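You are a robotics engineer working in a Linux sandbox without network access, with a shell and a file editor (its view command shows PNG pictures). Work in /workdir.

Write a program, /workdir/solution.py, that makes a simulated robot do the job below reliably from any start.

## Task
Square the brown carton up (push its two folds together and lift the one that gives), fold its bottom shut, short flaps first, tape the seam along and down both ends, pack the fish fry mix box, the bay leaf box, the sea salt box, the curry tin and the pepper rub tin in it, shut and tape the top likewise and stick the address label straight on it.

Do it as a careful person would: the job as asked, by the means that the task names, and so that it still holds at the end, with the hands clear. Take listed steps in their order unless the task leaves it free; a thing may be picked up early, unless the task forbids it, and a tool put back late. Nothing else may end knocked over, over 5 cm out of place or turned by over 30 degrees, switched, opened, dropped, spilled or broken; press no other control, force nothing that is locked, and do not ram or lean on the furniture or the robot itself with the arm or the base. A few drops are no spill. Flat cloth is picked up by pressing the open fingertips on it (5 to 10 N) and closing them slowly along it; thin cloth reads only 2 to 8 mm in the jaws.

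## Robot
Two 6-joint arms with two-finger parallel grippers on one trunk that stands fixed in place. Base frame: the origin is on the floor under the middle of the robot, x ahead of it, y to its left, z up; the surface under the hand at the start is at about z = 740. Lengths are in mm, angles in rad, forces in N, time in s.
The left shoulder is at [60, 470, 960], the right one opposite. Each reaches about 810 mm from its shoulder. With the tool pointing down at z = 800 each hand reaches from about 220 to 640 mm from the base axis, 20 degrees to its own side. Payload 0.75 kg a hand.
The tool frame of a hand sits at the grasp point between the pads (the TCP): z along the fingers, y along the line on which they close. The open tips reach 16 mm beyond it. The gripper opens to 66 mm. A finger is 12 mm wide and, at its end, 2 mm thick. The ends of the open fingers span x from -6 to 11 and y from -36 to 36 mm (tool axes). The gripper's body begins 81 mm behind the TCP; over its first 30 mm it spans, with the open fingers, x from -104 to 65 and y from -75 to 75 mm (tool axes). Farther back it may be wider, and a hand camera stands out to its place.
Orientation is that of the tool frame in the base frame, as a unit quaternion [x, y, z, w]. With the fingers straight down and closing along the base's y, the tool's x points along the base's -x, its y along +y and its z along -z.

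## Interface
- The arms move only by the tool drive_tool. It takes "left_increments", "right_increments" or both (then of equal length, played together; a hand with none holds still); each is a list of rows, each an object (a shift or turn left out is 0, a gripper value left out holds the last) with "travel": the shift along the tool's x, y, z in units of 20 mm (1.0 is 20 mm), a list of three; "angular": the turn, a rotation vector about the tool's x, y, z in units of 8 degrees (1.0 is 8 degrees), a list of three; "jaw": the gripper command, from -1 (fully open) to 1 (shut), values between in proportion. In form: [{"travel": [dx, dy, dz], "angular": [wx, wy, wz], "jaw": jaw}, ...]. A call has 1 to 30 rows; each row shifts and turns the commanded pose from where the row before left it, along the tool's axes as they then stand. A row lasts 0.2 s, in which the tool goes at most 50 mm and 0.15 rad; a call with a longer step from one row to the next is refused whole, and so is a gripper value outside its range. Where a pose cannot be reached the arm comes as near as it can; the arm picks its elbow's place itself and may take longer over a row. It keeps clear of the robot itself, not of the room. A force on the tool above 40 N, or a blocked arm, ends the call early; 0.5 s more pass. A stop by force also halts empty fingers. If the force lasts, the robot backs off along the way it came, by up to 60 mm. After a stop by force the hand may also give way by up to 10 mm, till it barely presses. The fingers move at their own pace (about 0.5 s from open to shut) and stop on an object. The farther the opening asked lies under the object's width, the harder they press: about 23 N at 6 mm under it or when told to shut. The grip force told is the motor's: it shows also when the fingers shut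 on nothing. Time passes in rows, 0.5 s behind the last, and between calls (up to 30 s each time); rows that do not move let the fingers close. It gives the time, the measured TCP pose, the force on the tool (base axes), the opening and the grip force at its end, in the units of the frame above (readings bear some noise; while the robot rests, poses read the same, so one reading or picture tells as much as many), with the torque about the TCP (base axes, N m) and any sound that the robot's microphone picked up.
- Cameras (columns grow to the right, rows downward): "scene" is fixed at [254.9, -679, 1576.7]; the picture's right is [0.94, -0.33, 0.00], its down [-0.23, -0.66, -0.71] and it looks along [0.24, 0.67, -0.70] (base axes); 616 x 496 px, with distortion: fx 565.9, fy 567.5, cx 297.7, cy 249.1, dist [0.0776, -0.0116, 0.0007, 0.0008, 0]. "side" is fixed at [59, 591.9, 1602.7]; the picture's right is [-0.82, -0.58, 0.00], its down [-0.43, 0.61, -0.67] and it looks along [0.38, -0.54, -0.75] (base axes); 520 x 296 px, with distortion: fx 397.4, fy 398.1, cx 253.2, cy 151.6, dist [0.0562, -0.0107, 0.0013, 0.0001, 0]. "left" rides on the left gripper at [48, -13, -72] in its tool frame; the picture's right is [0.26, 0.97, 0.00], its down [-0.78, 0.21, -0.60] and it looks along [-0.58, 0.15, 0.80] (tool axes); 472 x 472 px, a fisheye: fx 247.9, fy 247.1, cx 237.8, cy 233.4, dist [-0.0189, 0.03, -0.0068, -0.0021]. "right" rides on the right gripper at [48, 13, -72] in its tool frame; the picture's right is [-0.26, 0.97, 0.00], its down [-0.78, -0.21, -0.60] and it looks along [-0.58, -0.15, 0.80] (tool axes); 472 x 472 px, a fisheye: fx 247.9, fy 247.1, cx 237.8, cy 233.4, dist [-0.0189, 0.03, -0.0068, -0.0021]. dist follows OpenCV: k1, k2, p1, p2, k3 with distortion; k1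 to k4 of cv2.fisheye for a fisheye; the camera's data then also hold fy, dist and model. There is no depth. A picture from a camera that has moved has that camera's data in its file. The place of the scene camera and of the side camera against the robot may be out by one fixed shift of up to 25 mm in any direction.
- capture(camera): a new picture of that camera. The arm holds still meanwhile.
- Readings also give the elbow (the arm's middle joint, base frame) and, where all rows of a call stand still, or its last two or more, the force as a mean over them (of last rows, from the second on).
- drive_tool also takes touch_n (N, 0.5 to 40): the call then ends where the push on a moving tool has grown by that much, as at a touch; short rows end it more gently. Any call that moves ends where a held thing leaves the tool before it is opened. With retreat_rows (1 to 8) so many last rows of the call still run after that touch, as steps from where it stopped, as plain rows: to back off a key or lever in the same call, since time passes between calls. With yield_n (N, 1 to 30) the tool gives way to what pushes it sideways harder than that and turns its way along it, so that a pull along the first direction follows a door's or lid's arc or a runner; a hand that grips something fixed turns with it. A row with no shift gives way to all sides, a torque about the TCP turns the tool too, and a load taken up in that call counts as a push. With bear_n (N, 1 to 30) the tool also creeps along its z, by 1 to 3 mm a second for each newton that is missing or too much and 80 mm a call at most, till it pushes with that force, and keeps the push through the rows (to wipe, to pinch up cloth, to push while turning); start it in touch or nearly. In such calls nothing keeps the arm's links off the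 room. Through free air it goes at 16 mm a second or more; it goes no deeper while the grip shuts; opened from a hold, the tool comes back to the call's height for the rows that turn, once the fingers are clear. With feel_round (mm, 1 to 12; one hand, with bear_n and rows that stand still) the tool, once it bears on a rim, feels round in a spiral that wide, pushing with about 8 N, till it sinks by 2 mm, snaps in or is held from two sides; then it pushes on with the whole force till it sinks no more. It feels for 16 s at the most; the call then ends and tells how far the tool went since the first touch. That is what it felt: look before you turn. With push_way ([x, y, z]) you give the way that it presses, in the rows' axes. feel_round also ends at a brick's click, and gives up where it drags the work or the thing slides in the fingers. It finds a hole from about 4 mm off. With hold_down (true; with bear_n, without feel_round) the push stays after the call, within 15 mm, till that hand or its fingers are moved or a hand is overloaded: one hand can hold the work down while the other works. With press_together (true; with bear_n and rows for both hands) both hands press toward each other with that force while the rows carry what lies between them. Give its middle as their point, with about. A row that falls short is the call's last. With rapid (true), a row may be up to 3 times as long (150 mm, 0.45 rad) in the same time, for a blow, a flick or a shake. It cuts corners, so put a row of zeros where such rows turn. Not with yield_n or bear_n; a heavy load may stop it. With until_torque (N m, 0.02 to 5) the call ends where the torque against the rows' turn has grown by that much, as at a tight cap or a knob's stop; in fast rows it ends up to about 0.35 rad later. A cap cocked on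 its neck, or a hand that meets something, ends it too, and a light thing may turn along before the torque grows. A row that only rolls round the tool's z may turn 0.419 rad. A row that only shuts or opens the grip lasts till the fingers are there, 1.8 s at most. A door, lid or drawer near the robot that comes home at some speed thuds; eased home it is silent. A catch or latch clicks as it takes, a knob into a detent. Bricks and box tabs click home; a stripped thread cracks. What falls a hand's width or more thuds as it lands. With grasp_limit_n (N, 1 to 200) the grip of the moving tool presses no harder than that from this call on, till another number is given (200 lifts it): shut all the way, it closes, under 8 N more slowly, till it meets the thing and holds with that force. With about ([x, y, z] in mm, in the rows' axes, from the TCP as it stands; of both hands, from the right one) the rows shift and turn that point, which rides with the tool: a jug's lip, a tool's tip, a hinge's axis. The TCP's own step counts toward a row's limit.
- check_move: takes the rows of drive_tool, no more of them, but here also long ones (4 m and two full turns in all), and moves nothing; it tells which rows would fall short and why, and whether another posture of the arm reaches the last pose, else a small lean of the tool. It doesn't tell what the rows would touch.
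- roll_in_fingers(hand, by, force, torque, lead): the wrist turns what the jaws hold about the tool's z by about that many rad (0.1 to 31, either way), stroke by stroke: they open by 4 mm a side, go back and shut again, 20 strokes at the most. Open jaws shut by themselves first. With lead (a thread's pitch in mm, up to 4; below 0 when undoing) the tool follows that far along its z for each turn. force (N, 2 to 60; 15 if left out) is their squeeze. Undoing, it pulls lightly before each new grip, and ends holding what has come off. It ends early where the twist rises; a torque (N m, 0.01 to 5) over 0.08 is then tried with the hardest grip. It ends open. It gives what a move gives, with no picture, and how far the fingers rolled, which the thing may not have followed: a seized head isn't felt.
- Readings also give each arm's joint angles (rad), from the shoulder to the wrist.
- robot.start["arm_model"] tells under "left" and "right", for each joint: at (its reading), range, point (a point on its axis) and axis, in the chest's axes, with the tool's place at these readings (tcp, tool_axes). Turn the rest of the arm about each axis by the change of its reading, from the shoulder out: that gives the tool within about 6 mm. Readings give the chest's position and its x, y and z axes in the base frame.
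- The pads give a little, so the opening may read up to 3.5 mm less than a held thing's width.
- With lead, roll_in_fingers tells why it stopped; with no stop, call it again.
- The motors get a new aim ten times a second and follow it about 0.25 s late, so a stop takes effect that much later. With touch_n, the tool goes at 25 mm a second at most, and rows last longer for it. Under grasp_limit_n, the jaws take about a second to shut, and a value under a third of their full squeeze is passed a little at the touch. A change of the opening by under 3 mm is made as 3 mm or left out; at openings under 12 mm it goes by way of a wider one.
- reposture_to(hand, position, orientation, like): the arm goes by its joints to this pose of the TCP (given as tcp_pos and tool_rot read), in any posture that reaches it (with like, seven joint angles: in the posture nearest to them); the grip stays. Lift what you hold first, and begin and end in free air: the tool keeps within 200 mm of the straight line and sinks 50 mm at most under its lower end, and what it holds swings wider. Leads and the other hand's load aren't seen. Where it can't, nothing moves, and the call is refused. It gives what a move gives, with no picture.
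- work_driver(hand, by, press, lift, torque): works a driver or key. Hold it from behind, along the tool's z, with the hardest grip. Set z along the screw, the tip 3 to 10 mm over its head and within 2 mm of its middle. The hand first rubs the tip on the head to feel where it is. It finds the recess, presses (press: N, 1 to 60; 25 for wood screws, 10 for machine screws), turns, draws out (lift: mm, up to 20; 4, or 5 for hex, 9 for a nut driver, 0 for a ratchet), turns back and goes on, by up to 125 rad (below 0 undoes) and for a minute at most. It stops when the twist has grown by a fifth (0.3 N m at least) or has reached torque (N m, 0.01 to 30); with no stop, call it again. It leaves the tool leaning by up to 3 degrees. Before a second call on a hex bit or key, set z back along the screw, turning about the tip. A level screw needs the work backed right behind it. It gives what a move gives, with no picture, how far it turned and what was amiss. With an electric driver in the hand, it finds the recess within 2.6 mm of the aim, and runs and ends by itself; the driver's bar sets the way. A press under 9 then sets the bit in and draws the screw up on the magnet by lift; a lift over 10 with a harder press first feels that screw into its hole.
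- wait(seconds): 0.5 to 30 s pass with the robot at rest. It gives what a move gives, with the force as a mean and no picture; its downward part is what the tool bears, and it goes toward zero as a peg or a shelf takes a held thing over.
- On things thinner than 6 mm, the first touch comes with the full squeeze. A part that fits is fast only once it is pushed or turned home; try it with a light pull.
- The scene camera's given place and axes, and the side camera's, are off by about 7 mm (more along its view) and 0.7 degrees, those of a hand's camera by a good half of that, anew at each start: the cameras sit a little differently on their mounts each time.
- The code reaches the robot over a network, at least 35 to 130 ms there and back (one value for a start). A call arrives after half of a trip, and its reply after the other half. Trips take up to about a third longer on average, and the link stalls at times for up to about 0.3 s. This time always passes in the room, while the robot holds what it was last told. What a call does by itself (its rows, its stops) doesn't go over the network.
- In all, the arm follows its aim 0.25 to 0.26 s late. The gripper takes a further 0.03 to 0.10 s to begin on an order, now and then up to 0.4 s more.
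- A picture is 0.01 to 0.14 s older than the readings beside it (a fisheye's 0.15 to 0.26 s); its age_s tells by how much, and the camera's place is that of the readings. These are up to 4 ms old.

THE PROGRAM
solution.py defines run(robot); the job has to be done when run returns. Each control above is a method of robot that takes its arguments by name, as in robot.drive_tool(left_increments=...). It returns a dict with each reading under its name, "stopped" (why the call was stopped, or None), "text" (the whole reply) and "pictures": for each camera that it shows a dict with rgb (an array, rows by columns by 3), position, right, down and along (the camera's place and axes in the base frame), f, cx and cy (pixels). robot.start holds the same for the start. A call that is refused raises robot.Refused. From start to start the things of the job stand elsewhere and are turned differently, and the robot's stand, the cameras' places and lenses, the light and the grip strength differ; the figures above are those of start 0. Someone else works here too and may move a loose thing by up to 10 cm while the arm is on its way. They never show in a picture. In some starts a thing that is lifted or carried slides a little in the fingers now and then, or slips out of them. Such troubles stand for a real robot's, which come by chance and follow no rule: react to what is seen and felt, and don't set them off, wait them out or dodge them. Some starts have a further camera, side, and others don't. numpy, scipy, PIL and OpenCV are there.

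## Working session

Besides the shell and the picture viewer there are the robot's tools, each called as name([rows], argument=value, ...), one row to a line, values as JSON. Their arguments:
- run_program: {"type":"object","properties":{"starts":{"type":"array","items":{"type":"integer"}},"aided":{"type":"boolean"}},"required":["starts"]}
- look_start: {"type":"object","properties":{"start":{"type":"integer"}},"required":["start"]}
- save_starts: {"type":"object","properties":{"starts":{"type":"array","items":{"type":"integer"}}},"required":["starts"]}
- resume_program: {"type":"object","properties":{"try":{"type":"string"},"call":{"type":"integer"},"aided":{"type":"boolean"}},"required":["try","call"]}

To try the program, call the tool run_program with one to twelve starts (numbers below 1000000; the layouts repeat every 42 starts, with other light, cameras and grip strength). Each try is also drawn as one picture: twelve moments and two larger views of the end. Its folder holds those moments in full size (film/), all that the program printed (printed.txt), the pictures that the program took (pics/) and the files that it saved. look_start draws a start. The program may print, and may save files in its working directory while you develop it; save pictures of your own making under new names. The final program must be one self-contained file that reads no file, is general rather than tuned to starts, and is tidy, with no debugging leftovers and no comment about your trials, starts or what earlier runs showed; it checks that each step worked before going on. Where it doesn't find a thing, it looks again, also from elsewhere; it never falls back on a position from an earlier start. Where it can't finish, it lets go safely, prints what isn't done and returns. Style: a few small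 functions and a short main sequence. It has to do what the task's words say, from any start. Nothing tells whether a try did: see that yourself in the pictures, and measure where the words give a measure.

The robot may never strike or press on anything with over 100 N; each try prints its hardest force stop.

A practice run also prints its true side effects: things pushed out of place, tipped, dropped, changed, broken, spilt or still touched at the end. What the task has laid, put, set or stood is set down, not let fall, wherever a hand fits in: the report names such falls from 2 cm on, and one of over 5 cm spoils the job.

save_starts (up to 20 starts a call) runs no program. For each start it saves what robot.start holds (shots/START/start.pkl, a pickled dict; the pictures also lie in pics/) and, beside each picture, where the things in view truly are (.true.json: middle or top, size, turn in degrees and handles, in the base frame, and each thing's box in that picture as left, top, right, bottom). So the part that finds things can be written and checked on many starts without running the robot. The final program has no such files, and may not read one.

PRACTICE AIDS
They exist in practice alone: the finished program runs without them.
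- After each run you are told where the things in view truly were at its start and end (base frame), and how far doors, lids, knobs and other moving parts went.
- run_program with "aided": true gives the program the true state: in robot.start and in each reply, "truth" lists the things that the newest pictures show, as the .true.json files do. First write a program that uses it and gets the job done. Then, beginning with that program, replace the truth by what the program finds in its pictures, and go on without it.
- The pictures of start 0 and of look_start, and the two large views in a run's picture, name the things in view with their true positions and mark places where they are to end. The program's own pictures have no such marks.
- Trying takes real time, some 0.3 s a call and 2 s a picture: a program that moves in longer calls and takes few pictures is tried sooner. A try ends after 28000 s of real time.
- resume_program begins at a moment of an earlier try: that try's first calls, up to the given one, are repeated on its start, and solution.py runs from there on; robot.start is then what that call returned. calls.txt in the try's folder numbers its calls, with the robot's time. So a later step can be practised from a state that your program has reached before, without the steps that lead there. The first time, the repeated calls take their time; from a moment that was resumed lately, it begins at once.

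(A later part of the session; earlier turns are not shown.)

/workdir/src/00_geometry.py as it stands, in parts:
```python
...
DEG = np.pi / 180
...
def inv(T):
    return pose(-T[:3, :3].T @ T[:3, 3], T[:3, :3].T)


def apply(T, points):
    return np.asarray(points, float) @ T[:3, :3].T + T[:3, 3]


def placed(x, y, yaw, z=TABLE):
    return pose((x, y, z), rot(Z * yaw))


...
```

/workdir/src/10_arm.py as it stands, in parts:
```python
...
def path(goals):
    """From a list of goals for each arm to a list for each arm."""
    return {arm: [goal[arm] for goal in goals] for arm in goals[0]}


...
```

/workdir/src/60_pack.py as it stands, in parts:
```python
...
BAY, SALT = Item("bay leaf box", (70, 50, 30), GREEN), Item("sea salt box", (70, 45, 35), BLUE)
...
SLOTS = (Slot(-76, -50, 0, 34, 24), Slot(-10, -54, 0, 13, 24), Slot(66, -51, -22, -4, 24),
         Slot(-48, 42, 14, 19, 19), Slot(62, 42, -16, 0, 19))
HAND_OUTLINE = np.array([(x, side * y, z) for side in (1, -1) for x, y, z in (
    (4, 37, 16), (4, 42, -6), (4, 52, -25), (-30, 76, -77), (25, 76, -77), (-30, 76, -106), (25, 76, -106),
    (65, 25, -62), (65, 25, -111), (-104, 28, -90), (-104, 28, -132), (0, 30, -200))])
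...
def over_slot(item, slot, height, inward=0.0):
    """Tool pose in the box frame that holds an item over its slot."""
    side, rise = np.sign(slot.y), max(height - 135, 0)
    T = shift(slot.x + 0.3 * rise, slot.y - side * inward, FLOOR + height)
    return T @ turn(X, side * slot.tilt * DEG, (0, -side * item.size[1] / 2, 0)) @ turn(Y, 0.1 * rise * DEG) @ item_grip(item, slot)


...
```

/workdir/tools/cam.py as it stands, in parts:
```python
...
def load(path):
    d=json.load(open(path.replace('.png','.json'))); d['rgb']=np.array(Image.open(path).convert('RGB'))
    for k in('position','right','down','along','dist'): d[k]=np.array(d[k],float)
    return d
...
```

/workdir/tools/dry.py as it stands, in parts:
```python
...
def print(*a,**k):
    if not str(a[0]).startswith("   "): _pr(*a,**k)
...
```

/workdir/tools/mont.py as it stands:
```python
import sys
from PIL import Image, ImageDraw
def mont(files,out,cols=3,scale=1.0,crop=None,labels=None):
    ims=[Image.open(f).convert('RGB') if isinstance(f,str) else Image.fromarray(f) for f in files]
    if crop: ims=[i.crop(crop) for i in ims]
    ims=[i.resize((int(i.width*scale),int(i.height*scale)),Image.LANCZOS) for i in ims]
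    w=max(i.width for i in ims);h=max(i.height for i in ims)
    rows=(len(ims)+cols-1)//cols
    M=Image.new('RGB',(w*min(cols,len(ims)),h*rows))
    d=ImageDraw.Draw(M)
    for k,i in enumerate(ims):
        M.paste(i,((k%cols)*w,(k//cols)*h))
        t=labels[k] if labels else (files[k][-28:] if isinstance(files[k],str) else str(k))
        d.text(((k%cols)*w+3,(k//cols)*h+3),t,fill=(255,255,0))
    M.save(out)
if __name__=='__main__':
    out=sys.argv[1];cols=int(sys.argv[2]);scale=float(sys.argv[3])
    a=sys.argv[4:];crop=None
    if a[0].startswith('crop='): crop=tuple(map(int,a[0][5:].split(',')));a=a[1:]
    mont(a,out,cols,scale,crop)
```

```bash
cd /workdir && cat src/70_label.py src/90_main.py; grep -n "   set\|   low" runs/105_start15/out.txt | cut -c1-200
```

```text
# ---------------------------------------------------------------- the label
# Label frame: origin on the table under its middle, y from the end that overhangs the feeder to the other.

FEEDER, PINCH = 75.0, -39.0
LABEL = Shape([Face(FEEDER * Z, 38 * X, 57 * Y, WHITE)], "the address label", 0.55)
ON_BOX = placed(0, 43, -90 * DEG, 52.5 - FEEDER)


def pinching(label, grip, back=0.0, up=0.0, pitch=42.0):
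    """Tool pose that holds the label's end, drawn back and up from a label's place."""
    return label @ shift(0, PINCH - back, FEEDER + up) @ turn(X, -pitch * DEG) @ grip


def label_grip(arm, label, place):
    """The grip that is easiest on the wrist both at the feeder and on the box."""
    def ease(grip):
        poses = [pinching(label, grip, *step) for step in ((0, 0), (70, 80), (130, 60), (130, 200))]
        return min(arm.slack(T) for T in poses + [pinching(place, grip, *step, 27) for step in ((-22, 85), (0, 10), (60, 60))])

    grips = [tool(np.zeros(3), heading((90 + swivel) * DEG), side * Z, (4, 0, 16))
             for swivel in range(-40, 41, 10) for side in (1, -1)]
    return max(grips, key=lambda grip: min(ease(grip), 0.35) + 0.2 * grip[1, 2])


def peel_label(rig, guess, place):
    """Pinch the label's free end and draw it off the feeder. Returns the grip."""
    arm = rig.right
    label = find(rig, LABEL, guess, [arm])
    grip = label_grip(arm, label, place)
    label = close_in(rig, arm, LABEL, label, pinching(np.eye(4), grip, 70, 80), pinching(np.eye(4), grip, 32, 2), 36, 60)
    rig.move({arm: pinching(label, grip)}, 40)
    rig.settle({arm: pinching(label, grip)}, 1)
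    rig.grip({arm: 0})
    rig.move({arm: [pinching(label, grip, *step) for step in ((5, 14), (40, 22), (80, 30), (130, 60))]}, 60)
    rig.move({arm: pinching(label, grip, 130, 200)})
    return grip


def lay_label(rig, job, grip):
    """Lay the hanging label far end first, and draw the lower finger out from under its near end."""
    def at(back, up):
        return pinching(job.box @ ON_BOX, grip, back, up, 27)

    arm = rig.right
    rig.swing({arm: at(-22, 130)})
    seen = lying([rig.look(rig.left)], box_shape(job.box, SHUT), job.box)
    if seen is not None and not near(seen, job.box, 15, 6):
        job.box = seen
    rig.move({arm: [at(-22, 130), at(-22, 85)]})
    rig.settle({arm: at(-22, 85)}, 1.5)
    rig.move({arm: [at(-22, 62), at(-10, 40), at(-2, 20), at(-2, 12)]}, 40)
    rig.move({arm: [at(-2, 15), at(0, 20)]}, 12, {arm: 20})
    rig.move({arm: [at(15, 21), at(35, 26), at(60, 70)]}, 40)


def rub_down(rig, box):
    """Press the label on along its middle."""
    def dab(x, up, force):
        return arm.pressing(box @ fingertips(np.array([x, 43, 52.5 + up]), unit(Y - X), 55 * DEG, Z), -force * Z)

    arm = rig.right
    rig.swing({arm: dab(40, 90, 0)}, {arm: 0})
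    for x in 40, 0, -40:
        rig.move({arm: [dab(x, 20, 0), dab(x, 0, 2), dab(x, 0, 8), dab(x, 0, 8), dab(x, 22, 0)]}, 60)
    rig.lift(100, arm)


def stick_label(rig, job):
    box = place_box(rig, job, taping_spot(job), SHUT)
    lay_label(rig, job, peel_label(rig, job.label, box @ ON_BOX))
    rub_down(rig, job.box)
    find(rig, LABEL, job.box @ ON_BOX, rig.arms)


def check_label(rig, job):
    place = find_box(rig, job.box, SHUT) @ ON_BOX
    if not near(find(rig, LABEL, place, rig.arms), place, 20, 7):
        raise Failed("the label is not straight on the box")


# ---------------------------------------------------------------- the job
# Each step begins by looking, so that it can be begun again after a trouble.

def look_round(rig, job):
    job.flat = calibrate(rig, find_flat(rig, placed(400, -100, -90 * DEG)))
    front = apply(job.flat, (-85, 0, 0))[:2]
    job.spot = np.array([np.clip(front[0] + 70, 365, 415), -100])
    job.label = placed(*front + (260, -395), -88 * DEG)
    job.gun = find(rig, GUN, placed(*front + (18, -400), 0), [rig.right])
    job.parking = parking_place(rig.right, job.flat, job.gun)


def taping_spot(job):
    return placed(min(job.spot[0], 392), -142 if job.box[2, 3] > TOP_UP else -118, 144 * DEG, job.box[2, 3])


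def square_up(rig, job):
    job.flat = find_flat(rig, job.flat)
    place_gun(rig, job, parking_place(rig.right, job.flat, job.gun))
    line, spot = find_flat(rig, job.flat) @ shift(y=GRIP_LINE), placed(*job.spot, -90 * DEG)
    job.flat = clear_of_stand(line, spot)
    push = crack_open(rig, line, job.flat)
    stand_up(rig, job.flat, spot, push)
    job.folding_spot = placed(*job.spot, 95 * DEG, BOTTOM_UP)
    job.box = find_box(rig, job.folding_spot, OPEN)


def crease(rig, job):
    prefold(rig, place_box(rig, job, job.folding_spot, OPEN))


def fold(rig, job):
    fold_flaps(rig, place_box(rig, job, job.folding_spot, CREASED))
    job.box = check_flaps(rig, job.box, FOLDED, 15, rig.arms)


def tape(rig, job):
    place_gun(rig, job, job.parking)
    shut_long_flaps(rig, place_box(rig, job, taping_spot(job), FOLDED))
    job.box = check_flaps(rig, job.box, SHUT, 48, [rig.right])
    taping = Taping(rig, job.box, take_gun(rig, job.gun))
    try:
        tape_seam(rig, job.box, taping)
    finally:
        taping.leave()
        rig.lift(120, rig.left)
        lay_gun(rig, taping.hold, job.parking)
    job.box = check_flaps(rig, job.box, SHUT, 48, rig.arms)


def turn_over(rig, job):
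    job.box = roll_over(rig, place_box(rig, job, taping_spot(job), SHUT), job.spot + (0, 20))
    job.folding_spot = PACKING_SPOT


def put_gun_back(rig, job):
    for home in job.gun_places[:1]:
        overlap = home[1, 3] + 240 - job.box[1, 3]
        if overlap > 0:
            place_box(rig, job, shift(y=overlap + 30) @ job.box, SHUT)
        place_gun(rig, job, home)


STEPS = (("looking round", look_round),
         ("squaring the carton up", square_up),
         ("folding the short bottom flaps", crease),
         ("folding the long bottom flaps", fold),
         ("taping the bottom", tape),
         ("turning the carton over", turn_over),
         *((f"packing item {k + 1}", pack_next) for k in range(len(ITEMS))),
         ("folding the short top flaps", crease),
         ("folding the long top flaps", fold),
         ("taping the top", tape),
         ("sticking the label on", stick_label),
         ("putting the tape gun back", put_gun_back),
         ("checking the label", check_label))


def attempt(rig, job, name, step):
    for _ in range(5):
        try:
            step(rig, job)
            return True
        except Failed as trouble:
            print(f"Trouble in {name}: {trouble}")
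            rig.back_off()
    return False


def run(robot):
    rig, job = Rig(robot), SimpleNamespace(gun_places=[], unpacked=list(ITEMS), places={})
    for k, (name, step) in enumerate(STEPS):
        if not attempt(rig, job, name, step):
            print("Not done:", ", ".join(name for name, _ in STEPS[k:]))
            return
    print("The carton is packed, taped and labelled.")
62:   low 127 [-2.  0. -5.]
63:   low 92 [-1. -4.  2.]
64:   low 65 [ 3. -1.  1.]
65:   low 40 [ 2. -2.  3.]
66:   low 17 [ 0. -2. -1.]
67:   set [-2.8  4.2 -0.9] [ 1.7 -3.5 -1.1]
75:   low 112 [-2.  2.  6.]
76:   low 77 [-1.  0.  8.]
77:   low 50 [6. 1. 9.]
78:   low 25 [4. 1. 9.]
79:   low 15 [ 1. -0.  9.]
80:   set [-0.2 -0.1 -5.3] [ 3.3 -6.  -0.2]
88:   low 108 [-4. -1.  8.]
89:   low 73 [-3. -2.  8.]
90:   low 46 [1. 2. 8.]
91:   low 21 [2. 1. 8.]
92:   low 15 [-2. -1.  8.]
93:   set [ 2.3  6.4 10.8] [-1.  -0.5 -2.1]
94:   set [1.6 5.3 9.7] [ 1.1 -1.7 -1.3]
102:   low 119 [1. 1. 4.]
103:   low 84 [4. 1. 6.]
104:   low 57 [-3. -2.  6.]
105:   low 32 [-3. -1.  6.]
106:   low 15 [2. 1. 7.]
107:   set [-3.3 -3.9 -2.2] [-5.2  7.3 -0.1]
115:   low 114 [ 2. -0.  6.]
116:   low 79 [ 3. -1.  7.]
117:   low 52 [-2. -3.  7.]
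118:   low 27 [ 0. -3.  7.]
119:   low 15 [ 5. -1.  7.]
120:   set [ 0.1 -3.5 -6.9] [-5.1  7.6  0.4]
```

```bash
cd /workdir && for d in runs/10[0-5]_*; do echo -n "${d##*/}: "; awk '/   low/{l=$0; if(!inb){n++}; inb=1} /   set/{inb=0; gsub(/[\[\]]/," "); printf "%d:%.0f ", n, $4}' $d/out.txt; echo; done | cut -c1-150 | head -60; grep -h "let fall" runs/*/*.txt 2>/dev/null | head
```

```text
100_start122: 
101_start112: 
101_start122: 1:-1 2:-4 3:-2 4:0 5:-3 
101_start152: 1:-1 2:-6 3:-2 4:-0 5:3 
101_start155: 1:-0 2:-6 3:-6 4:-0 5:-4 
101_start45: 1:-3 2:-6 3:-5 4:-3 5:-8 
101_start96: 1:2 2:2 3:15 3:12 4:0 5:-1 
102_start105: 
102_start112: 1:1 2:-3 3:-4 4:-2 5:-1 
102_start47: 1:-3 2:-8 3:-2 4:-4 5:-11 
102_start49: 1:-1 2:-5 3:-7 4:-1 5:-6 
102_start50: 1:7 2:-5 3:-6 4:-1 5:-3 
102_start60: 1:0 2:-6 3:-5 4:-0 5:-1 
102_start66: 1:-1 2:-6 3:-6 4:-4 5:-5 
102_start77: 1:-2 2:-5 3:-6 4:-2 5:-7 
103_start0: 1:-1 2:-4 3:-4 4:-3 5:0 
103_start105: 
103_start2: 1:-1 2:-5 3:-5 4:-3 5:-4 
103_start4: 1:-1 2:-5 3:4 4:-1 5:-2 
103_start6: 1:1 2:-5 3:-1 4:-0 5:-4 
103_start9: 1:-0 2:-2 3:-3 4:-2 5:-3 
104_start10: 1:-2 2:-6 3:-6 4:-3 5:-4 
104_start105: 
104_start11: 1:5 2:-5 3:-5 4:-2 5:-3 
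104_start12: 1:0 2:-4 3:-3 4:-0 5:-1 
104_start2: 1:-1 2:-6 3:-5 4:-3 5:-4 
104_start4: 1:-1 2:-4 3:-4 4:6 5:-2 
105_start1: 1:-3 2:-5 3:-4 4:-1 5:-3 
105_start13: 1:-1 2:-6 3:-6 4:-3 5:-4 
105_start14: 1:6 2:-5 3:-6 4:-0 5:-5 
105_start15: 1:-1 2:-5 3:11 3:10 4:-2 5:-7 
105_start16: 1:-1 2:-5 3:-5 4:-3 5:-4 
105_start17: 1:0 2:-4 3:-3 4:3 5:-2 
105_start20: 1:2 2:-5 3:-4 4:-1 5:-2 
105_start22: 1:-0 2:-4 3:-5 4:-1 5:-4 
105_start23: 1:-1 2:-5 3:-6 4:-2 5:-4 
105_start25: 1:0 2:1 3:-5 4:-1 5:-4 
```

```bash
cd /workdir && ls runs/105_start15 | head -30; ls runs/105_start15/pics | wc -l; cat tools/item.py | head -30; cat tools/calls2.py
```

```text
calls.txt
film
film.png
log.pkl
out.txt
pics
printed.txt
shots.pkls
solution.py
state_104.pkl
state_114.pkl
state_139.pkl
state_284.pkl
state_296.pkl
state_371.pkl
state_405.pkl
state_434.pkl
state_466.pkl
state_47.pkl
state_497.pkl
state_507.pkl
state_527.pkl
state_651.pkl
state_699.pkl
state_725.pkl
state_737.pkl
360
import pickle,sys,numpy as np
d=sys.argv[1]; a,b=int(sys.argv[2]),int(sys.argv[3]); key=sys.argv[4]; h=sys.argv[5] if len(sys.argv)>5 else 'left'
from scipy.spatial.transform import Rotation as R
for n,name,r in pickle.load(open(f'/workdir/runs/{d}/log.pkl','rb')):
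    if a<=n<=b and name=='drive_tool':
        c=[t for t in r.get('truth',[]) if key in t['name']]; c=c[0] if c else {}
        f=lambda k:' '.join('%.0f'%v for v in np.atleast_1d(r[h+k])); M=R.from_quat(r[h+'_tool_rot']).as_matrix()
        print(n,f('_tcp_pos'),'F',f('_contact_force'),'o %.1f'%r[h+'_opening'],'g',f('_grip_force'),'ytilt %.0f'%np.degrees(np.arcsin(M[2,1])),'|',c.get('centre',''),c.get('yaw',''),c.get('tilt',''),r.get('heard') or '',(r.get('stopped') or '')[:50])
# calls2.py run a b : per call carton pose, wall angle, hands
import pickle,sys,numpy as np
d='/workdir/runs/'+sys.argv[1]; a,b=int(sys.argv[2]),int(sys.argv[3])
for n,name,r in pickle.load(open(d+'/log.pkl','rb')):
    if a<=n<=b and name=='drive_tool':
        T={t['name']:t for t in r.get('truth',[])}; c=T.get('brown carton',{}); I=lambda k:np.round(r[k]).astype(int).tolist()
        print(n,'t%.0f'%r['time_s'],'C',c.get('centre'),c.get('yaw'),c.get('tilt'),'LW',T.get('brown carton left wall',{}).get('now'),'L',I('left_tcp_pos'),I('left_contact_force'),I('left_opening'),'R',I('right_tcp_pos'),I('right_contact_force'),I('right_opening'),r.get('heard') or '',(r.get('stopped') or '')[:30])
```

```bash
cd /workdir && python3 tools/item.py 105_start15 412 436 "bay" | cut -c1-170; echo; python3 tools/item.py 105_start16 404 436 "bay" | cut -c1-170 | head -0; python3 - <<'E'
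import pickle
for run,a,b in (('105_start15',405,436),):
    for n,name,r in pickle.load(open(f'/workdir/runs/{run}/log.pkl','rb')):
        if n in (420,425,428,430,432,434,436,438,440):
            print(n,[(t['name'][:8],t['centre'],t.get('yaw'),t.get('tilt')) for t in r.get('truth',[]) if any(k in t['name'] for k in ('tin','bay')) or t['name']=='brown carton'])
E
```

```text
413 395 309 826 F 2 -1 2 o 65.7 g 0 ytilt 5 | [363.0, 326.0, 767.0] -32.0 0  
414 394 309 817 F 2 -0 3 o 65.7 g 0 ytilt 6 | [363.0, 326.0, 767.0] -32.0 0  
416 391 306 791 F 2 -0 3 o 65.7 g 0 ytilt 5 | [363.0, 326.0, 767.0] -32.0 0  
417 390 308 780 F -2 1 2 o 65.7 g 0 ytilt 5 | [363.0, 326.0, 767.0] -32.0 0  
418 391 308 780 F 2 -2 4 o 48.3 g 22 ytilt 5 | [362.0, 325.0, 767.0] -34.0 0  
419 391 310 900 F -0 1 -6 o 48.3 g 22 ytilt 6 | [360.0, 324.0, 886.0] -33.0 1  
420 382 244 1027 F 0 0 -4 o 48.3 g 22 ytilt 29 | [372.0, 277.0, 1003.0] -77.0 24  
421 375 49 1025 F -4 11 -5 o 48.3 g 22 ytilt 31 | [371.0, 85.0, 1001.0] -78.0 25  
423 378 20 952 F -5 13 -2 o 48.3 g 22 ytilt 31 | [372.0, 58.0, 931.0] -74.0 23  
424 379 16 950 F -6 14 -2 o 48.3 g 22 ytilt 32 | [373.0, 55.0, 929.0] -74.0 24  
426 382 11 914 F -0 0 3 o 48.3 g 22 ytilt 31 | [376.0, 50.0, 894.0] -74.0 24  
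427 385 10 880 F 1 -3 3 o 48.3 g 22 ytilt 31 | [379.0, 50.0, 859.0] -74.0 24  
428 380 11 852 F 0 -2 3 o 48.3 g 22 ytilt 31 | [373.0, 52.0, 832.0] -73.0 24  
429 380 9 826 F 1 -2 3 o 48.3 g 22 ytilt 31 | [374.0, 50.0, 807.0] -73.0 24  
430 381 8 821 F 1 -2 2 o 48.3 g 22 ytilt 31 | [375.0, 49.0, 801.0] -74.0 24  
431 382 11 808 F -1 -0 -2 o 48.3 g 22 ytilt 31 | [375.0, 53.0, 789.0] -74.0 24  stopped in row 3 (left hand): the force on the too
432 383 11 807 F 1 -2 -1 o 48.3 g 22 ytilt 31 | [376.0, 52.0, 788.0] -74.0 24  stopped in row 3 (left hand): the force on the too
433 383 11 807 F 2 -3 -2 o 61.9 g 0 ytilt 31 | [382.0, 55.0, 762.0] -72.0 0  
434 375 42 1020 F 6 -13 3 o 61.9 g 0 ytilt 32 | [382.0, 55.0, 762.0] -72.0 0  
435 292 148 1045 F 3 -8 3 o 66.1 g 0 ytilt 8 | [382.0, 55.0, 762.0] -72.0 0  

420 [('brown ca', [441.0, -4.0, 792.0], -73.0, 90), ('bay leaf', [372.0, 277.0, 1003.0], -77.0, 24), ('curry ti', [420.0, -86.0, 767.0], 173.0, 0), ('pepper r', [410.0, -22.0, 763.0], 169.0, 0)]
425 [('brown ca', [441.0, -4.0, 792.0], -73.0, 90), ('bay leaf', [374.0, 55.0, 929.0], -74.0, 24), ('curry ti', [420.0, -86.0, 767.0], 173.0, 0), ('pepper r', [410.0, -22.0, 763.0], 169.0, 0)]
428 [('brown ca', [441.0, -4.0, 792.0], -73.0, 90), ('bay leaf', [373.0, 52.0, 832.0], -73.0, 24), ('curry ti', [420.0, -86.0, 767.0], 173.0, 0), ('pepper r', [410.0, -22.0, 763.0], 169.0, 0)]
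430 [('brown ca', [441.0, -4.0, 792.0], -73.0, 90), ('bay leaf', [375.0, 49.0, 801.0], -74.0, 24), ('curry ti', [420.0, -86.0, 767.0], 173.0, 0), ('pepper r', [410.0, -22.0, 763.0], 169.0, 0)]
432 [('brown ca', [441.0, -4.0, 792.0], -73.0, 90), ('bay leaf', [376.0, 52.0, 788.0], -74.0, 24), ('curry ti', [420.0, -86.0, 767.0], 173.0, 0), ('pepper r', [410.0, -22.0, 763.0], 169.0, 0)]
434 [('brown ca', [441.0, -4.0, 792.0], -73.0, 90), ('bay leaf', [382.0, 55.0, 762.0], -72.0, 0), ('curry ti', [420.0, -86.0, 767.0], 173.0, 0), ('pepper r', [410.0, -22.0, 763.0], 169.0, 0)]
436 [('brown ca', [441.0, -4.0, 792.0], -73.0, 90), ('bay leaf', [382.0, 55.0, 762.0], -72.0, 0), ('curry ti', [420.0, -86.0, 767.0], 173.0, 0), ('pepper r', [410.0, -22.0, 763.0], 169.0, 0)]
438 [('brown ca', [441.0, -4.0, 792.0], -73.0, 90), ('bay leaf', [382.0, 55.0, 762.0], -72.0, 0), ('curry ti', [420.0, -86.0, 767.0], 173.0, 0), ('pepper r', [410.0, -22.0, 763.0], 169.0, 0)]
440 [('brown ca', [441.0, -4.0, 792.0], -73.0, 90), ('bay leaf', [382.0, 55.0, 762.0], -72.0, 0), ('curry ti', [420.0, -86.0, 767.0], 173.0, 0), ('pepper r', [410.0, -22.0, 763.0], 169.0, 0)]
```

```bash
cd /workdir && cat tools/lib.py | head -20; python3 - <<'E'
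import sys,pickle,glob
sys.path.insert(0,'/workdir/tools')
from lib import *
import numpy as np
np.set_printoptions(precision=0,suppress=True,linewidth=160)
T=over_slot(BAY,SLOTS[2],10)
print(apply(T,HAND_OUTLINE)+(0,0,0))
# bay box position relative to carton at release for many runs
for d in sorted(glob.glob('/workdir/runs/10[1-5]_*')):
    try: L=pickle.load(open(d+'/log.pkl','rb'))
    except Exception: continue
    prev=None
    for n,name,r in L:
        if name!='drive_tool':continue
        t={t['name']:t for t in r.get('truth',[])}
        b=t.get('bay leaf box');c=t.get('brown carton')
        if b and c and prev and prev[0]['tilt']>12 and b['tilt']<5 and b['centre'][1]<150:
            w=t.get('brown carton left wall',{})
            P=placed(*c['centre'][:2],c['yaw']*DEG,740)
            print(d[-12:],n,apply(inv(P),prev[0]['centre']),apply(inv(P),b['centre']),prev[0]['tilt'],prev[0]['yaw']-c['yaw'],w.get('now'))
            break
        if b: prev=(b,)
E
```

```text
import os; os.environ["OMP_NUM_THREADS"]=os.environ["OPENBLAS_NUM_THREADS"]="1"
import glob,json,pickle,sys
from PIL import Image
sys.path.insert(0,'/workdir/tools')
from mont import mont
for _f in sorted(glob.glob('/workdir/src/[0-9]*.py')): exec(compile(open(_f).read(),_f,'exec'))
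np.set_printoptions(precision=2,suppress=True,linewidth=200)
class Fake:
    def __init__(s,n=0): s.start=pickle.load(open(f'/workdir/shots/{n}/start.pkl','rb'))
def loadpic(path):
    d=json.load(open(path.replace('.png','.json'))); d['rgb']=np.array(Image.open(path).convert('RGB')); return d
def asview(d):
    T=d.get('given',d['T'])
    class A: read=d['read']; q=d['q']; opening=d['opening']; terms=np.zeros(6); corrected=staticmethod(lambda r,q:r)
    v=View(dict(rgb=d['rgb'],position=T[:3,3],right=T[:3,0],down=T[:3,1],along=T[:3,2],f=d['focal'][0],fy=d['focal'][1],cx=d['centre'][0],cy=d['centre'][1],dist=d['dist']),A)
    v.tool=d['tool']; v.T=d['T']; return v
def records(d):
    if os.path.exists(d+'/shots.pkl'): yield from pickle.load(open(d+'/shots.pkl','rb'))
    elif os.path.exists(d+'/shots.pkls'):
        with open(d+'/shots.pkls','rb') as f:
[[ 44. -78.   2.]
 [ 43. -73.  24.]
 [ 42. -75.  45.]
 [  4. -77. 100.]
 [ 59. -75. 104.]
 [  2. -65. 127.]
 [ 57. -63. 130.]
 [100. -33.  72.]
 [ 96. -14. 116.]
 [-71. -30.  88.]
 [-74. -13. 126.]
 [ 25.  16. 195.]
 [ 44. -10. -28.]
 [ 43.   3. -10.]
 [ 42.  20.   3.]
 [  4.  62.  38.]
 [ 59.  64.  42.]
 [  2.  74.  65.]
 [ 57.  76.  68.]
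 [100.  12.  51.]
 [ 96.  32.  96.]
 [-71.  22.  65.]
 [-74.  39. 103.]
 [ 25.  71. 171.]]
101_start122 346 [-74. -50.  42.] [-78. -47.  22.] 28 5.0 89.4
101_start152 387 [-70. -51.  40.] [-75. -48.  22.] 30 7.0 89.5
101_start155 351 [-71. -44.  31.] [-71. -39.  22.] 24 0.0 89.6
/101_start45 407 [-61. -49.  31.] [-61. -42.  22.] 24 0.0 89.5
/101_start96 350 [-61. -50.  45.] [-61. -41.  22.] 24 181.0 89.7
102_start112 401 [-66. -47.  31.] [-65. -42.  22.] 24 0.0 89.4
/102_start47 444 [-71. -41.  36.] [-69. -37.  22.] 26 -5.0 89.6
/102_start49 393 [-64. -46.  31.] [-63. -40.  22.] 24 0.0 89.8
/102_start50 477 [-66. -47.  31.] [-66. -42.  22.] 25 0.0 89.4
/102_start60 413 [-61. -49.  31.] [-61. -43.  22.] 25 1.0 89.4
/102_start66 368 [-67. -48.  31.] [-67. -40.  22.] 24 180.0 89.6
/102_start77 465 [-65. -48.  31.] [-64. -42.  22.] 24 -1.0 89.8
s/103_start0 375 [-60. -48.  31.] [-60. -42.  22.] 23 0.0 89.6
s/103_start2 397 [-60. -48.  31.] [-61. -42.  22.] 24 181.0 88.7
s/103_start4 383 [-70. -50.  39.] [-68. -44.  22.] 24 179.0 89.7
s/103_start6 356 [-69. -47.  34.] [-69. -43.  22.] 25 176.0 89.6
s/103_start9 367 [-61. -45.  32.] [-61. -38.  22.] 24 179.0 89.7
/104_start10 371 [-63. -51.  31.] [-63. -46.  22.] 24 181.0 89.1
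/104_start11 417 [-61. -47.  31.] [-61. -40.  22.] 24 179.0 89.7
/104_start12 501 [-59. -46.  31.] [-58. -40.  22.] 24 178.0 90.4
s/104_start2 375 [-59. -49.  31.] [-59. -43.  22.] 24 179.0 89.2
s/104_start4 385 [-63. -50.  31.] [-63. -43.  22.] 24 182.0 89.9
s/105_start1 451 [-68. -47.  31.] [-67. -41.  22.] 24 -2.0 90.0
/105_start13 379 [-70. -49.  31.] [-70. -43.  22.] 24 179.0 89.7
/105_start14 387 [-65. -42.  31.] [-65. -35.  22.] 23 176.0 89.6
/105_start15 433 [-73. -46.  48.] [-74. -39.  22.] 24 -1.0 89.6
/105_start16 375 [-66. -46.  31.] [-65. -41.  22.] 24 179.0 89.5
/105_start17 408 [-68. -48.  33.] [-67. -43.  22.] 24 0.0 89.9
/105_start20 384 [-66. -46.  31.] [-64. -40.  22.] 24 179.0 89.8
/105_start22 531 [-61. -48.  31.] [-61. -43.  22.] 24 179.0 89.5
/105_start23 384 [-60. -51.  31.] [-60. -45.  22.] 24 -1.0 89.7
/105_start25 400 [-68. -46.  31.] [-68. -40.  22.] 24 179.0 89.4
```

```bash
cd /workdir && cat tools/tape.py | head -30; python3 tools/tape.py 105_start22 226 246 | cut -c1-190; echo; python3 tools/tape.py 105_start23 578 596 | cut -c1-190
```

```text
# tape.py run a b : true roller in true box frame per call
import sys
exec(open('/workdir/tools/lib.py').read())
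d='/workdir/runs/'+sys.argv[1]; a,b=int(sys.argv[2]),int(sys.argv[3])
st=pickle.load(open(max(glob.glob(d+'/state_*.pkl'),key=lambda f:int(f.split('_')[-1][:-4])),'rb')); off=st['offset']
arm=object.__new__(Arm); arm.__dict__.update(st['arms']['right']); S=[{k:v for k,v in s.items() if k!='views'} for s in records(d)]
dev=open('/workdir/src/dev.py').read(); exec(dev[dev.index('def true_box'):dev.index('def keep(rig')])
class B: pass
rig=B(); rig.robot=B(); rig.right=arm; rips=0
for n,name,r in pickle.load(open(d+'/log.pkl','rb')):
    if a<=n<=b and name=='drive_tool':
        rig.robot.now={t['name']:{k:(np.add(v,off) if k in('centre','pivot','handles','top') and len(v) else v) for k,v in t.items()} for t in r.get('truth',[])}
        arm.update(r); H=[s['found'] for s in S if s['tag']=='held tape gun' and s['n']<=n]; box=[s['found'] for s in S if s['tag']=='box' and s['n']<=n and s['found'] is not None][-1]
        if not H: continue
        H=H[-1]; Ht=true_hold(rig,H); Bt=true_box(rig,box); G=inv(Bt)@arm.pose@inv(Ht); rips+=str(r.get('heard')).count('rip')
        print(n,'bel',apply(inv(box)@arm.pose@inv(H),ROLLER).round().astype(int),'true',apply(G,ROLLER).round().astype(int),'pitch %.0f'%(np.arctan2(-G[2,0],-G[0,0])/DEG),'roll %.0f yaw %.0f'%(G[2,2]/DEG,G[0,2]/DEG),'F',(box[:3,:3].T@arm.force).round().astype(int),'sl %.2f'%arm.slack(arm.read),r.get('heard') or '')
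226 bel [-13 -16  60] true [-19 -12  66] pitch 90 roll -0 yaw 2 F [-1 -3  5] sl 0.82 
227 bel [-13 -15  59] true [-17 -13  67] pitch 91 roll -0 yaw 2 F [-1  4  4] sl 0.82 
228 bel [  9 -15  59] true [  6 -10  67] pitch 91 roll 1 yaw 2 F [-2 -9  6] sl 0.83 rip
230 bel [ 30 -16  59] true [ 26 -13  67] pitch 91 roll 0 yaw 2 F [ -2 -11   6] sl 0.82 
231 bel [ 31 -17  59] true [ 29 -13  67] pitch 91 roll 0 yaw 2 F [-1 -2  5] sl 0.82 
232 bel [ 30 -16  58] true [ 28 -11  66] pitch 91 roll 1 yaw 2 F [-1 -1  8] sl 0.82 
233 bel [ 49 -14  58] true [ 48 -11  66] pitch 91 roll 1 yaw 2 F [-2 -2  1] sl 0.83 
234 bel [ 49 -14  58] true [ 48 -11  66] pitch 91 roll 1 yaw 2 F [-1  3  2] sl 0.83 
235 bel [ 49 -14  58] true [ 48 -11  66] pitch 91 roll 1 yaw 2 F [-2  4  5] sl 0.83 
236 bel [ 47 -18  78] true [ 38 -16  81] pitch 90 roll -1 yaw 2 F [  1 -12   4] sl 0.85 snap, rip
238 bel [ 38 -16  67] true [ 29 -12  74] pitch 90 roll -0 yaw 2 F [ 2 -1 -1] sl 0.87 
240 bel [ 42 -14  60] true [ 34 -11  67] pitch 90 roll 0 yaw 2 F [-2 -3  4] sl 0.87 
241 bel [ 65 -14  60] true [ 56 -10  66] pitch 89 roll 1 yaw 2 F [-1 10 -5] sl 0.86 rip, rip
243 bel [ 88 -16  60] true [ 80 -14  67] pitch 90 roll 0 yaw 2 F [-2  8 -5] sl 0.84 rip
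245 bel [103 -19  60] true [ 96 -15  66] pitch 89 roll 1 yaw 2 F [-4 11 -5] sl 0.82 
246 bel [103 -19  60] true [ 95 -14  66] pitch 89 roll 1 yaw 3 F [-3  9  0] sl 0.81 

578 bel [130  -8  20] true [136  -2  17] pitch 34 roll 0 yaw 0 F [ 0  6 -2] sl 0.46 
579 bel [126  -9  23] true [136  -2  17] pitch 35 roll 0 yaw 1 F [ 2  6 -1] sl 0.46 
580 bel [148 -20  18] true [159 -10  12] pitch 38 roll -0 yaw 2 F [-2  1 -1] sl 0.41 
582 bel [136 -20  17] true [137 -13  19] pitch 34 roll -0 yaw 1 F [ 7 -2 -3] sl 0.41 
583 bel [135 -20  18] true [137 -12  19] pitch 34 roll 0 yaw 1 F [ 7 -1 -4] sl 0.41 
584 bel [133 -20  19] true [136 -11  20] pitch 34 roll 0 yaw 1 F [ 9 -2 -3] sl 0.41 
585 bel [132 -20  20] true [137 -12  20] pitch 34 roll 0 yaw 1 F [10 -1 -1] sl 0.41 
586 bel [149 -12  14] true [151  -2  15] pitch 35 roll -0 yaw 2 F [0 0 0] sl 0.40 
588 bel [134  -5   0] true [135   2   4] pitch 32 roll 1 yaw 1 F [ 14 -10  -8] sl 0.42 snap, rip
590 bel [143  -8  12] true [144  -2  16] pitch 33 roll -0 yaw 1 F [-7  5 -3] sl 0.42 
591 bel [174  -7   2] true [173   1   7] pitch 42 roll 0 yaw 0 F [11 -9 -7] sl 0.48 
592 bel [191  -9  31] true [180  -6  37] pitch 65 roll -1 yaw -0 F [  7 -10  -5] sl 0.78 
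593 bel [196  -9  70] true [180  -8  75] pitch 74 roll -2 yaw 0 F [ 7 -9 -4] sl 0.69 
594 bel [196  -5 104] true [178  -4 109] pitch 73 roll -1 yaw -0 F [  2  -1 -10] sl 0.76 snap
595 bel [-99   5 183] true [-120    1  185] pitch 83 roll -3 yaw 1 F [  4   9 -10] sl 0.64 
596 bel [-96   5 184] true [-120    2  185] pitch 84 roll -3 yaw 1 F [ 4  8 -9] sl 0.65 
```

```bash
cd /workdir && cat src/20_vision.py src/25_match.py src/30_calibrate.py
```

```text
# ---------------------------------------------------------------- pictures

class View:
    """A picture of a hand's fisheye camera, which is placed by the arm's calibration."""

    def __init__(self, picture, arm):
        self.rgb, self.read, self.q = np.asarray(picture["rgb"]), arm.read, arm.q
        axes = np.column_stack([picture[key] for key in ("right", "down", "along")])
        self.given = self.T = pose(picture["position"], Rotation.from_matrix(axes).as_matrix())
        self.focal = np.float32([picture["f"], picture["fy"]])
        self.centre, self.dist = np.float32([picture["cx"], picture["cy"]]), np.float32(picture["dist"][:4])
        clear = self.inside(np.moveaxis(np.indices(self.rgb.shape[1::-1]), 0, -1)).T & ~self.fingers(arm.opening)
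        self.tones, self.colours = np.dstack([np.log(self.smooth() + 0.04), clear]), {}
        self.recalibrate(arm)

    def smooth(self):
        return cv2.GaussianBlur(self.rgb.astype(np.float32) / 255, (0, 0), 0.7)

    def fingers(self, opening):
        """The pixels that the hand's own fingers hide."""
        finger = np.vstack([np.linspace((x, y, 18), (4 * x - 12, 8 * y + 2, -58), 12) for x in (-4, 12) for y in (-1, 4)])
        hidden = np.zeros(self.rgb.shape[:2], np.uint8)
        for side in 1, -1:
            points = (np.maximum(finger, (-99, -1, -99)) + (0, opening / 2, 0)) * (1, side, 1)
            cv2.fillConvexPoly(hidden, cv2.convexHull(self.project(apply(self.read, points)).astype(np.int32)), 1)
        return cv2.dilate(hidden, np.ones((9, 9))) > 0

    def likeness(self, colour):
        """How much each pixel is of a colour."""
        if colour not in self.colours:
            hue, saturation, value = cv2.split(cv2.cvtColor(self.smooth(), cv2.COLOR_RGB2HSV))
            hue = (hue + 60) % 360 - 60
            margins = (np.minimum(hue - colour[0], colour[1] - hue) / 7, (value - colour[4]) / 0.15,
                       np.minimum(saturation - colour[2], colour[3] - saturation) / 0.14)
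            self.colours[colour] = np.clip(np.min(margins, axis=0) + 0.5, 0, 1)
        return self.colours[colour]

    def recalibrate(self, arm):
        self.tool = arm.corrected(self.read, self.q)
        self.T = self.tool @ inv(self.read) @ self.given @ pose(arm.terms[-6:-3], rot(arm.terms[-3:]))

    def moved(self, T):
        view = copy(self)
        view.T = T
        return view

    def pixels(self, x, y, z):
        """Columns and rows of points in the camera's frame."""
        r = np.sqrt(x * x + y * y) + 1e-6
        t = np.arctan2(r, z)
        k, t2 = self.dist, np.minimum(t, 1.2) ** 2
        scale = np.minimum(t, 1.5) * (1 + t2 * (k[0] + t2 * (k[1] + t2 * (k[2] + t2 * k[3])))) / r
        return x * scale * self.focal[0] + self.centre[0], y * scale * self.focal[1] + self.centre[1]

    def project(self, points):
        return np.stack(self.pixels(*np.moveaxis(apply(inv(self.T), points), -1, 0)), -1)

    def inside(self, pixels):
        ok = ((pixels >= 3) & (pixels < np.array(self.rgb.shape[1::-1]) - 3)).all(-1)
        return ok & (np.linalg.norm(pixels - self.centre, axis=-1) < 252)

    def on_level(self, point, z):
        """Where the line of sight through a point meets a level."""
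        ray = point - self.T[:3, 3]
        return point + ray * (z - point[2]) / ray[2]


def sample(image, pixels):
    """Values of an image at pixels given in an array of two or three dimensions."""
    grid = np.asarray(pixels, np.float32).reshape(len(pixels), -1, 2)
    return cv2.remap(image, grid, None, cv2.INTER_LINEAR).reshape(pixels.shape[:-1] + image.shape[2:])


# ---------------------------------------------------------------- fitting shapes to pictures

# Colours: least and greatest hue (degrees), least and greatest saturation, least brightness.
CARD, ORANGE, RED = (29, 52, 0.2, 1.2, 0.1), (22, 47, 0.58, 1.2, 0.25), (-25, 14, 0.27, 1.2, 0.15)
YELLOW, GREEN, BLUE = (38, 68, 0.27, 1.2, 0.2), (70, 160, 0.13, 1.2, 0.08), (185, 250, 0.13, 1.2, 0.2)
WHITE, YELLOW_TO_BROWN = (-99, 399, -1, 0.16, 0.45), (0, 68, 0.5, 1.2, 0.15)
RANDOM = np.random.default_rng(0)

Face = namedtuple("Face", "centre u v colour round", defaults=(False,))


def block(centre, size, colour):
    a, b, c = np.diag(size) / 2
    return [Face(centre + s * w, u, v, colour) for u, v, w in ((a, b, c), (b, c, a), (c, a, b)) for s in (1, -1)]


def drum(centre, radius, height, colour):
    ends = [Face(centre + s * height / 2 * Z, radius * X, radius * Y, colour, True) for s in (1, -1)]
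    outward = [rot(Z * angle * DEG)[:, 0] * radius for angle in range(0, 360, 20)]
    return ends + [Face(centre + 0.99 * out, 0.18 * np.cross(Z, out), height / 2 * Z, colour) for out in outward]


class Shape:
    """Flat faces of known colours, the least fit at which they count as seen, the faces whose edges tell,
    and whether it shows how the thing is turned."""

    def __init__(self, faces, name, least, part=None, turned=True):
        self.name, self.least, self.turned = name, least, turned
        self.centre, self.u, self.v, _, self.round = (np.array(values) for values in zip(*faces))
        self.colours = sorted({face.colour for face in faces})
        self.paint = np.array([self.colours.index(face.colour) for face in faces] + [-1])
        self.normal = np.array([unit(np.cross(face.u, face.v)) for face in faces])
        points, tangents = [], []
        for k in part or range(len(faces)):
            centre, u, v, _, is_round = faces[k]
            corners = [u + v, v - u, -u - v, u - v]
            if is_round:
                corners = [u * np.cos(angle) + v * np.sin(angle) for angle in np.arange(0, 360, 12) * DEG]
            for a, b in zip(corners, corners[1:] + corners[:1]):
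                count = int(np.linalg.norm(b - a) / 4) + 1
                points += list(centre + a + np.outer(np.arange(count) + 0.5, b - a) / count)
                tangents += [b - a] * count
        self.points, self.tangents = np.array(points), np.array(tangents)

    def hit(self, eye, points):
        """The face that a ray from the eye through each point meets first (-1: none), and how far along it."""
        rays = points - eye
        along = ((self.centre - eye) * self.normal).sum(1) / (rays @ self.normal.T + 1e-9)
        at = eye + along[..., None] * rays[:, None] - self.centre
        a, b = (((at * axis).sum(-1) / (axis * axis).sum(-1)) ** 2 for axis in (self.u, self.v))
        along[(np.where(self.round, a + b, np.maximum(a, b)) > 1) | (along <= 0)] = 99
        return np.where(along.min(1) < 99, along.argmin(1), -1), along.min(1)

    def probes(self, view, place, reach):
        """Pairs of points to both sides of the edges in view, and the colour that each should show."""
        eye = apply(inv(place), view.T[:3, 3])
        chosen = RANDOM.choice(len(self.points), 900)
        points = self.points[chosen]
        across = np.cross(self.tangents[chosen], points - eye)
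        pixel = np.linalg.norm(points - eye, axis=1) / view.focal[0]
        half = 0.8 * pixel + RANDOM.random(len(points)) * np.maximum(reach, 1.4 * pixel)
        across *= (half / np.linalg.norm(across, axis=1))[:, None]
        (a, near), (b, far) = self.hit(eye, points + across), self.hit(eye, points - across)
        unlike = (self.paint[a] != self.paint[b]) | (abs((self.normal[a] * self.normal[b]).sum(1)) < 0.85)
        ok = (a != b) & (unlike | (abs(near - far) > 0.1)) & (self.hit(eye, points)[1] > 1 - 4 / np.linalg.norm(eye))
        ok = np.flatnonzero(ok)[:260]
        return np.stack([points + across, points - across])[:, ok], self.paint[np.stack([a, b])[:, ok]]


def evidence(view, shape, probes, places):
    """For each place of a shape: how well its edges show in a view, summed, and how many of them are in sight."""
    def sides(image):
        return [cv2.remap(image, *grid, cv2.INTER_LINEAR) for grid in grids]

    points, paint = probes
    cameras = np.float32(inv(view.T) @ places)[:, :3].transpose(1, 0, 2)
    grids = [view.pixels(*(cameras @ np.float32(np.c_[side, np.ones(len(side))].T))) for side in points]
    first, second = sides(view.tones)
    red, green, blue, _ = cv2.split(cv2.absdiff(first, second))
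    score = np.minimum(2 * np.maximum(np.maximum(red, green), blue), 0.6)
    for k, colour in enumerate(shape.colours):
        sign = ((paint[0] == k) * 1.0 - (paint[1] == k)) / np.maximum((paint >= 0).sum(0), 1)
        score += np.subtract(*sides(view.likeness(colour))) * np.float32(sign)
    clear = first[..., 3] * second[..., 3]
    return (score * clear).sum(1), clear.sum(1)


def fit_of(views, shape, places, reach=0.0):
    """How well a shape fits the views at each of some places that lie close together (0 to 1.6)."""
    probes = [shape.probes(view, places[0], reach) for view in views]
    found = [(*evidence(view, shape, p, places), p[1].shape[1]) for view, p in zip(views, probes) if p[1].size]
    return sum(f[0] for f in found) / (1 + sum(0.5 * f[1] + 0.5 * f[2] for f in found)) + np.zeros(len(places))


def match(views, shape, guess, spread, about=(0, 0, 0)):
    """The place near `guess` at which a shape fits the views best, and how well. `spread` is what the
    guess may be out by, as shifts (mm) and turns (degrees) about a point of the shape."""
    def places(steps):
        T = np.tile(np.eye(4), (len(steps), 1, 1))
        T[:, :3, :3] = Rotation.from_rotvec(steps[:, 3:] * spread[3:] * DEG).as_matrix()
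        T[:, :3, 3] = steps[:, :3] * spread[:3] + about - T[:, :3, :3] @ about
        return guess @ T

    spread, mean, scatter, size = np.array(spread), np.zeros(6), np.eye(6), np.ptp(shape.points, axis=0).max()
    for count in (2500, 1000, 600, 400, 300, 300, 300, 300, 300, 300, 300, 300):
        steps = mean + RANDOM.normal(size=(count, 6)) @ scatter * (spread > 0)
        steps[0] = mean
        moved = places(steps[:40])[:, :3] @ np.c_[shape.points[::25], np.ones(len(shape.points[::25]))].T
        reach = np.sqrt(moved.var(0).sum(0).mean())
        best = steps[np.argsort(0.004 * (steps ** 2).sum(1) - fit_of(views, shape, places(steps), min(reach, size / 4)))[:20]]
        mean = best.mean(0)
        scatter = np.linalg.cholesky(1.5 * np.cov(best.T) + 0.06 * scatter.T @ scatter + 1e-9 * np.eye(6)).T
        if reach < 0.5:
            break
    return places(mean[None])[0], fit_of(views, shape, places(mean[None]))[0]

# ---------------------------------------------------------------- the flat carton and self-calibration

def flat_edges():
    """Points on the flat carton's top face: place, inward direction, and kind (0 rim, 1 slot, 2 crease)."""
    lines = []
    for s in (1, -1):
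        lines += [((-110, s * 131.5, 6.9), (42, s * 131.5, 12.7), -s * Y, 0),
                  ((58, s * 135.5, 13.5), (282, s * 135.5, 13), -s * Y, 0),
                  ((287, s * 55, 12.5), (287, s * 130, 12.5), -X, 0),
                  ((-117, s * 55, 6.5), (-117, s * 125, 6.5), X, 0),
                  ((50, s * 55, 13), (50, s * 125, 13), X, 1),
                  ((-110, s * 46.5, 6.9), (42, s * 46.5, 12.7), Y, 2),
                  ((58, s * 50.5, 13.5), (282, s * 50.5, 13), Y, 2)]
    points = np.vstack([np.linspace(a, b, 14) for a, b, _, _ in lines]) - 85 * X
    return points, np.repeat([line[2] for line in lines], 14, 0), np.repeat([line[3] for line in lines], 14)


def profiles(view, image, points, inward, along, reach):
    """An image sampled across edges: the profiles, their offsets, and the pixels with their normals."""
    pixels = view.project(points)
    tangent = view.project(points + along) - pixels
    tangent /= np.linalg.norm(tangent, axis=1, keepdims=True) + 1e-9
    normal = tangent[:, ::-1] * [-1, 1]
    normal *= np.where((normal * (view.project(points + inward) - pixels)).sum(1) < 0, -1, 1)[:, None]
    offsets = np.arange(-reach - 2, reach + 2.01, 0.25)
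    across = pixels[:, None] + offsets[:, None] * normal[:, None]
    values = np.mean([sample(image, across + d * tangent[:, None]) for d in range(-2, 3)], axis=0)
    return values, offsets[8:-8], pixels, normal


def gripper_mask(view):
    """Where a picture is dull and grey, as the robot is."""
    rgb = cv2.GaussianBlur(view.rgb, (0, 0), 1).astype(np.float32)
    dull = (rgb[..., 0] - rgb[..., 2] < 12) & (rgb[..., 1] < 150)
    return cv2.dilate(cv2.morphologyEx(dull.astype(np.uint8), cv2.MORPH_OPEN, np.ones((7, 7))), np.ones((9, 9)))


def sight_flat(view, flat, reach):
    """Camera pose relative to the flat carton, with the information matrix of (shift, turn), or None."""
    grey = cv2.GaussianBlur(view.rgb[..., :2].mean(-1).astype(np.float32), (0, 0), 0.7)
    hidden, (points, inward, kind) = gripper_mask(view), flat_edges()
    start, x = inv(flat) @ view.T, np.zeros(6)

    def camera(x):
        return view.moved(pose(start[:3, 3] + x[:3], rot(x[3:]) @ start[:3, :3]))

    card = np.median(sample(grey, camera(x).project(points + 25 * inward)))
    for reach in [r for r in (26, 22, 18, 12, 8, 4, 2.5, 2.5) if r <= reach]:
        values, offsets, pixels, normal = profiles(camera(x), grey, points, inward, np.cross(inward, Z), reach)
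        step = (values[:, 12:-4] - values[:, 4:-12]) * ((values[:, 16:] > 0.75 * card) | (reach <= 4))
        line = (values[:, :-16] + values[:, 16:]) / 2 - values[:, 8:-8]
        score = np.where((kind == 0)[:, None], step, line)
        found = pixels + offsets[score.argmax(1), None] * normal
        ok = (score.max(1) > np.where(kind == 2, 3, 18)) & view.inside(found) & ((kind == 0) | (reach <= 4))
        ok &= sample(hidden, found) == 0
        if ok.sum() < 20:
            return None
        fit = least_squares(
            lambda x: np.r_[((camera(x).project(points[ok]) - found[ok]) * normal[ok]).sum(1), x[:3] / 30, x[3:] / 0.1],
            x, loss="cauchy", f_scale=max(0.4, reach / 6), x_scale=[1, 1, 1, 0.003, 0.003, 0.003])
        x = fit.x
    if (abs(fit.fun) < 0.7).sum() < max(70, 0.7 * ok.sum()):
        return None
    return camera(x).T, fit.jac.T @ fit.jac


def solve_calibration(rig, sights, flat):
    """Fit both arms' terms and the flat carton's place to the sights. Returns the place and each sight's misfit."""
    n = len(SPREAD)
    floor = np.diag([0.7] * 3 + [0.1 * DEG] * 3) ** 2
    for _ in range(4):
        H = np.diag(np.r_[SPREAD, SPREAD, 100, 100, 1] ** -2.0)
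        g = -H @ np.r_[rig.left.terms, rig.right.terms, 0, 0, 0]
        misfits = []
        for arm, view, relative, information in sights:
            view.recalibrate(arm)
            believed, seen = view.T, flat @ relative
            error = np.r_[(seen - believed)[:3, 3], rotvec(seen @ inv(believed))]
            lever = np.block([[np.eye(3), -skew((believed - view.tool)[:3, 3])], [np.zeros((3, 3)), np.eye(3)]])
            A = np.zeros((6, 2 * n + 3))
            first = rig.arms.index(arm) * n
            A[:, first:first + n] = np.hstack([lever @ arm.basis(view.q), np.kron(np.eye(2), believed[:3, :3])])
            A[:2, -3:-1], A[:, -1] = -np.eye(2), -np.r_[np.cross(Z, (seen - flat)[:3, 3]), Z]
            B = np.kron(np.eye(2), flat[:3, :3])
            W = np.linalg.inv(B @ np.linalg.inv(information) @ B.T * 0.5 + floor)
            misfits.append(np.sqrt(error @ W @ error / 6))
            H, g = H + A.T @ W @ A, g + A.T @ W @ error
        step = np.linalg.solve(H, g)
        rig.left.terms, rig.right.terms = rig.left.terms + step[:n], rig.right.terms + step[n:2 * n]
        flat = placed(*(flat[:2, 3] + step[-3:-1]), yaw_of(flat) + step[-1])
    return flat, np.array(misfits)


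def gaze(eye, target, roll, tilt=0.5):
    """Tool pose that aims the hand's camera from about `eye` at `target`; at roll 0 the camera is uppermost."""
    along = unit(np.subtract(target, eye))
    return tool(eye, along, np.cross(along, Z)) @ turn(Z, roll) @ turn(Y, tilt) @ shift(-48, 0, 72)


def calibration_poses(arm, target):
    """Varied poses, high over the table, from which the hand's camera sees the whole flat carton."""
    poses = []
    for x, y, z, roll in ((380, 200, 1130, 0), (330, 330, 1030, -50), (470, 260, 1050, -80), (430, 150, 1150, -130),
                          (300, 220, 1060, 40), (400, 310, 1000, 80), (470, 210, 1100, 120), (340, 150, 1130, 150),
                          (420, 250, 1020, 20), (300, 290, 1120, -20)):
        eye = np.array([x, arm.side * y + 0.5 * target[1], z])
        poses.append(gaze(eye, target, arm.side * roll * DEG))
    return poses


def calibrate(rig, flat):
    """Find the arms' and cameras' errors from views of the flat carton. Returns the carton's place."""
    sights, misfits = [], []
    for k, poses in enumerate(zip(*[calibration_poses(arm, flat[:3, 3]) for arm in rig.arms])):
        for arm, view in views_from(rig, dict(zip(rig.arms, poses))).items():
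            sight = sight_flat(view, flat, 26 if k < 3 else 12)
            if sight:
                view.tones = None
                sights.append((arm, view, *sight))
                flat, misfits = solve_calibration(rig, sights, flat)
    for _ in range(2):
        if len(sights) > 10 and max(misfits) > 4:
            del sights[np.argmax(misfits)]
            flat, misfits = solve_calibration(rig, sights, flat)
    print("   sights", [sum(sight[0] is arm for sight in sights) for arm in rig.arms], np.sort(misfits)[-3:].round(1))
    if min(sum(sight[0] is arm for sight in sights) for arm in rig.arms) < 5 or max(misfits) > 4:
        for arm in rig.arms:
            arm.terms = 0 * arm.terms
        raise Failed("the views of the flat carton do not agree")
    return flat
```

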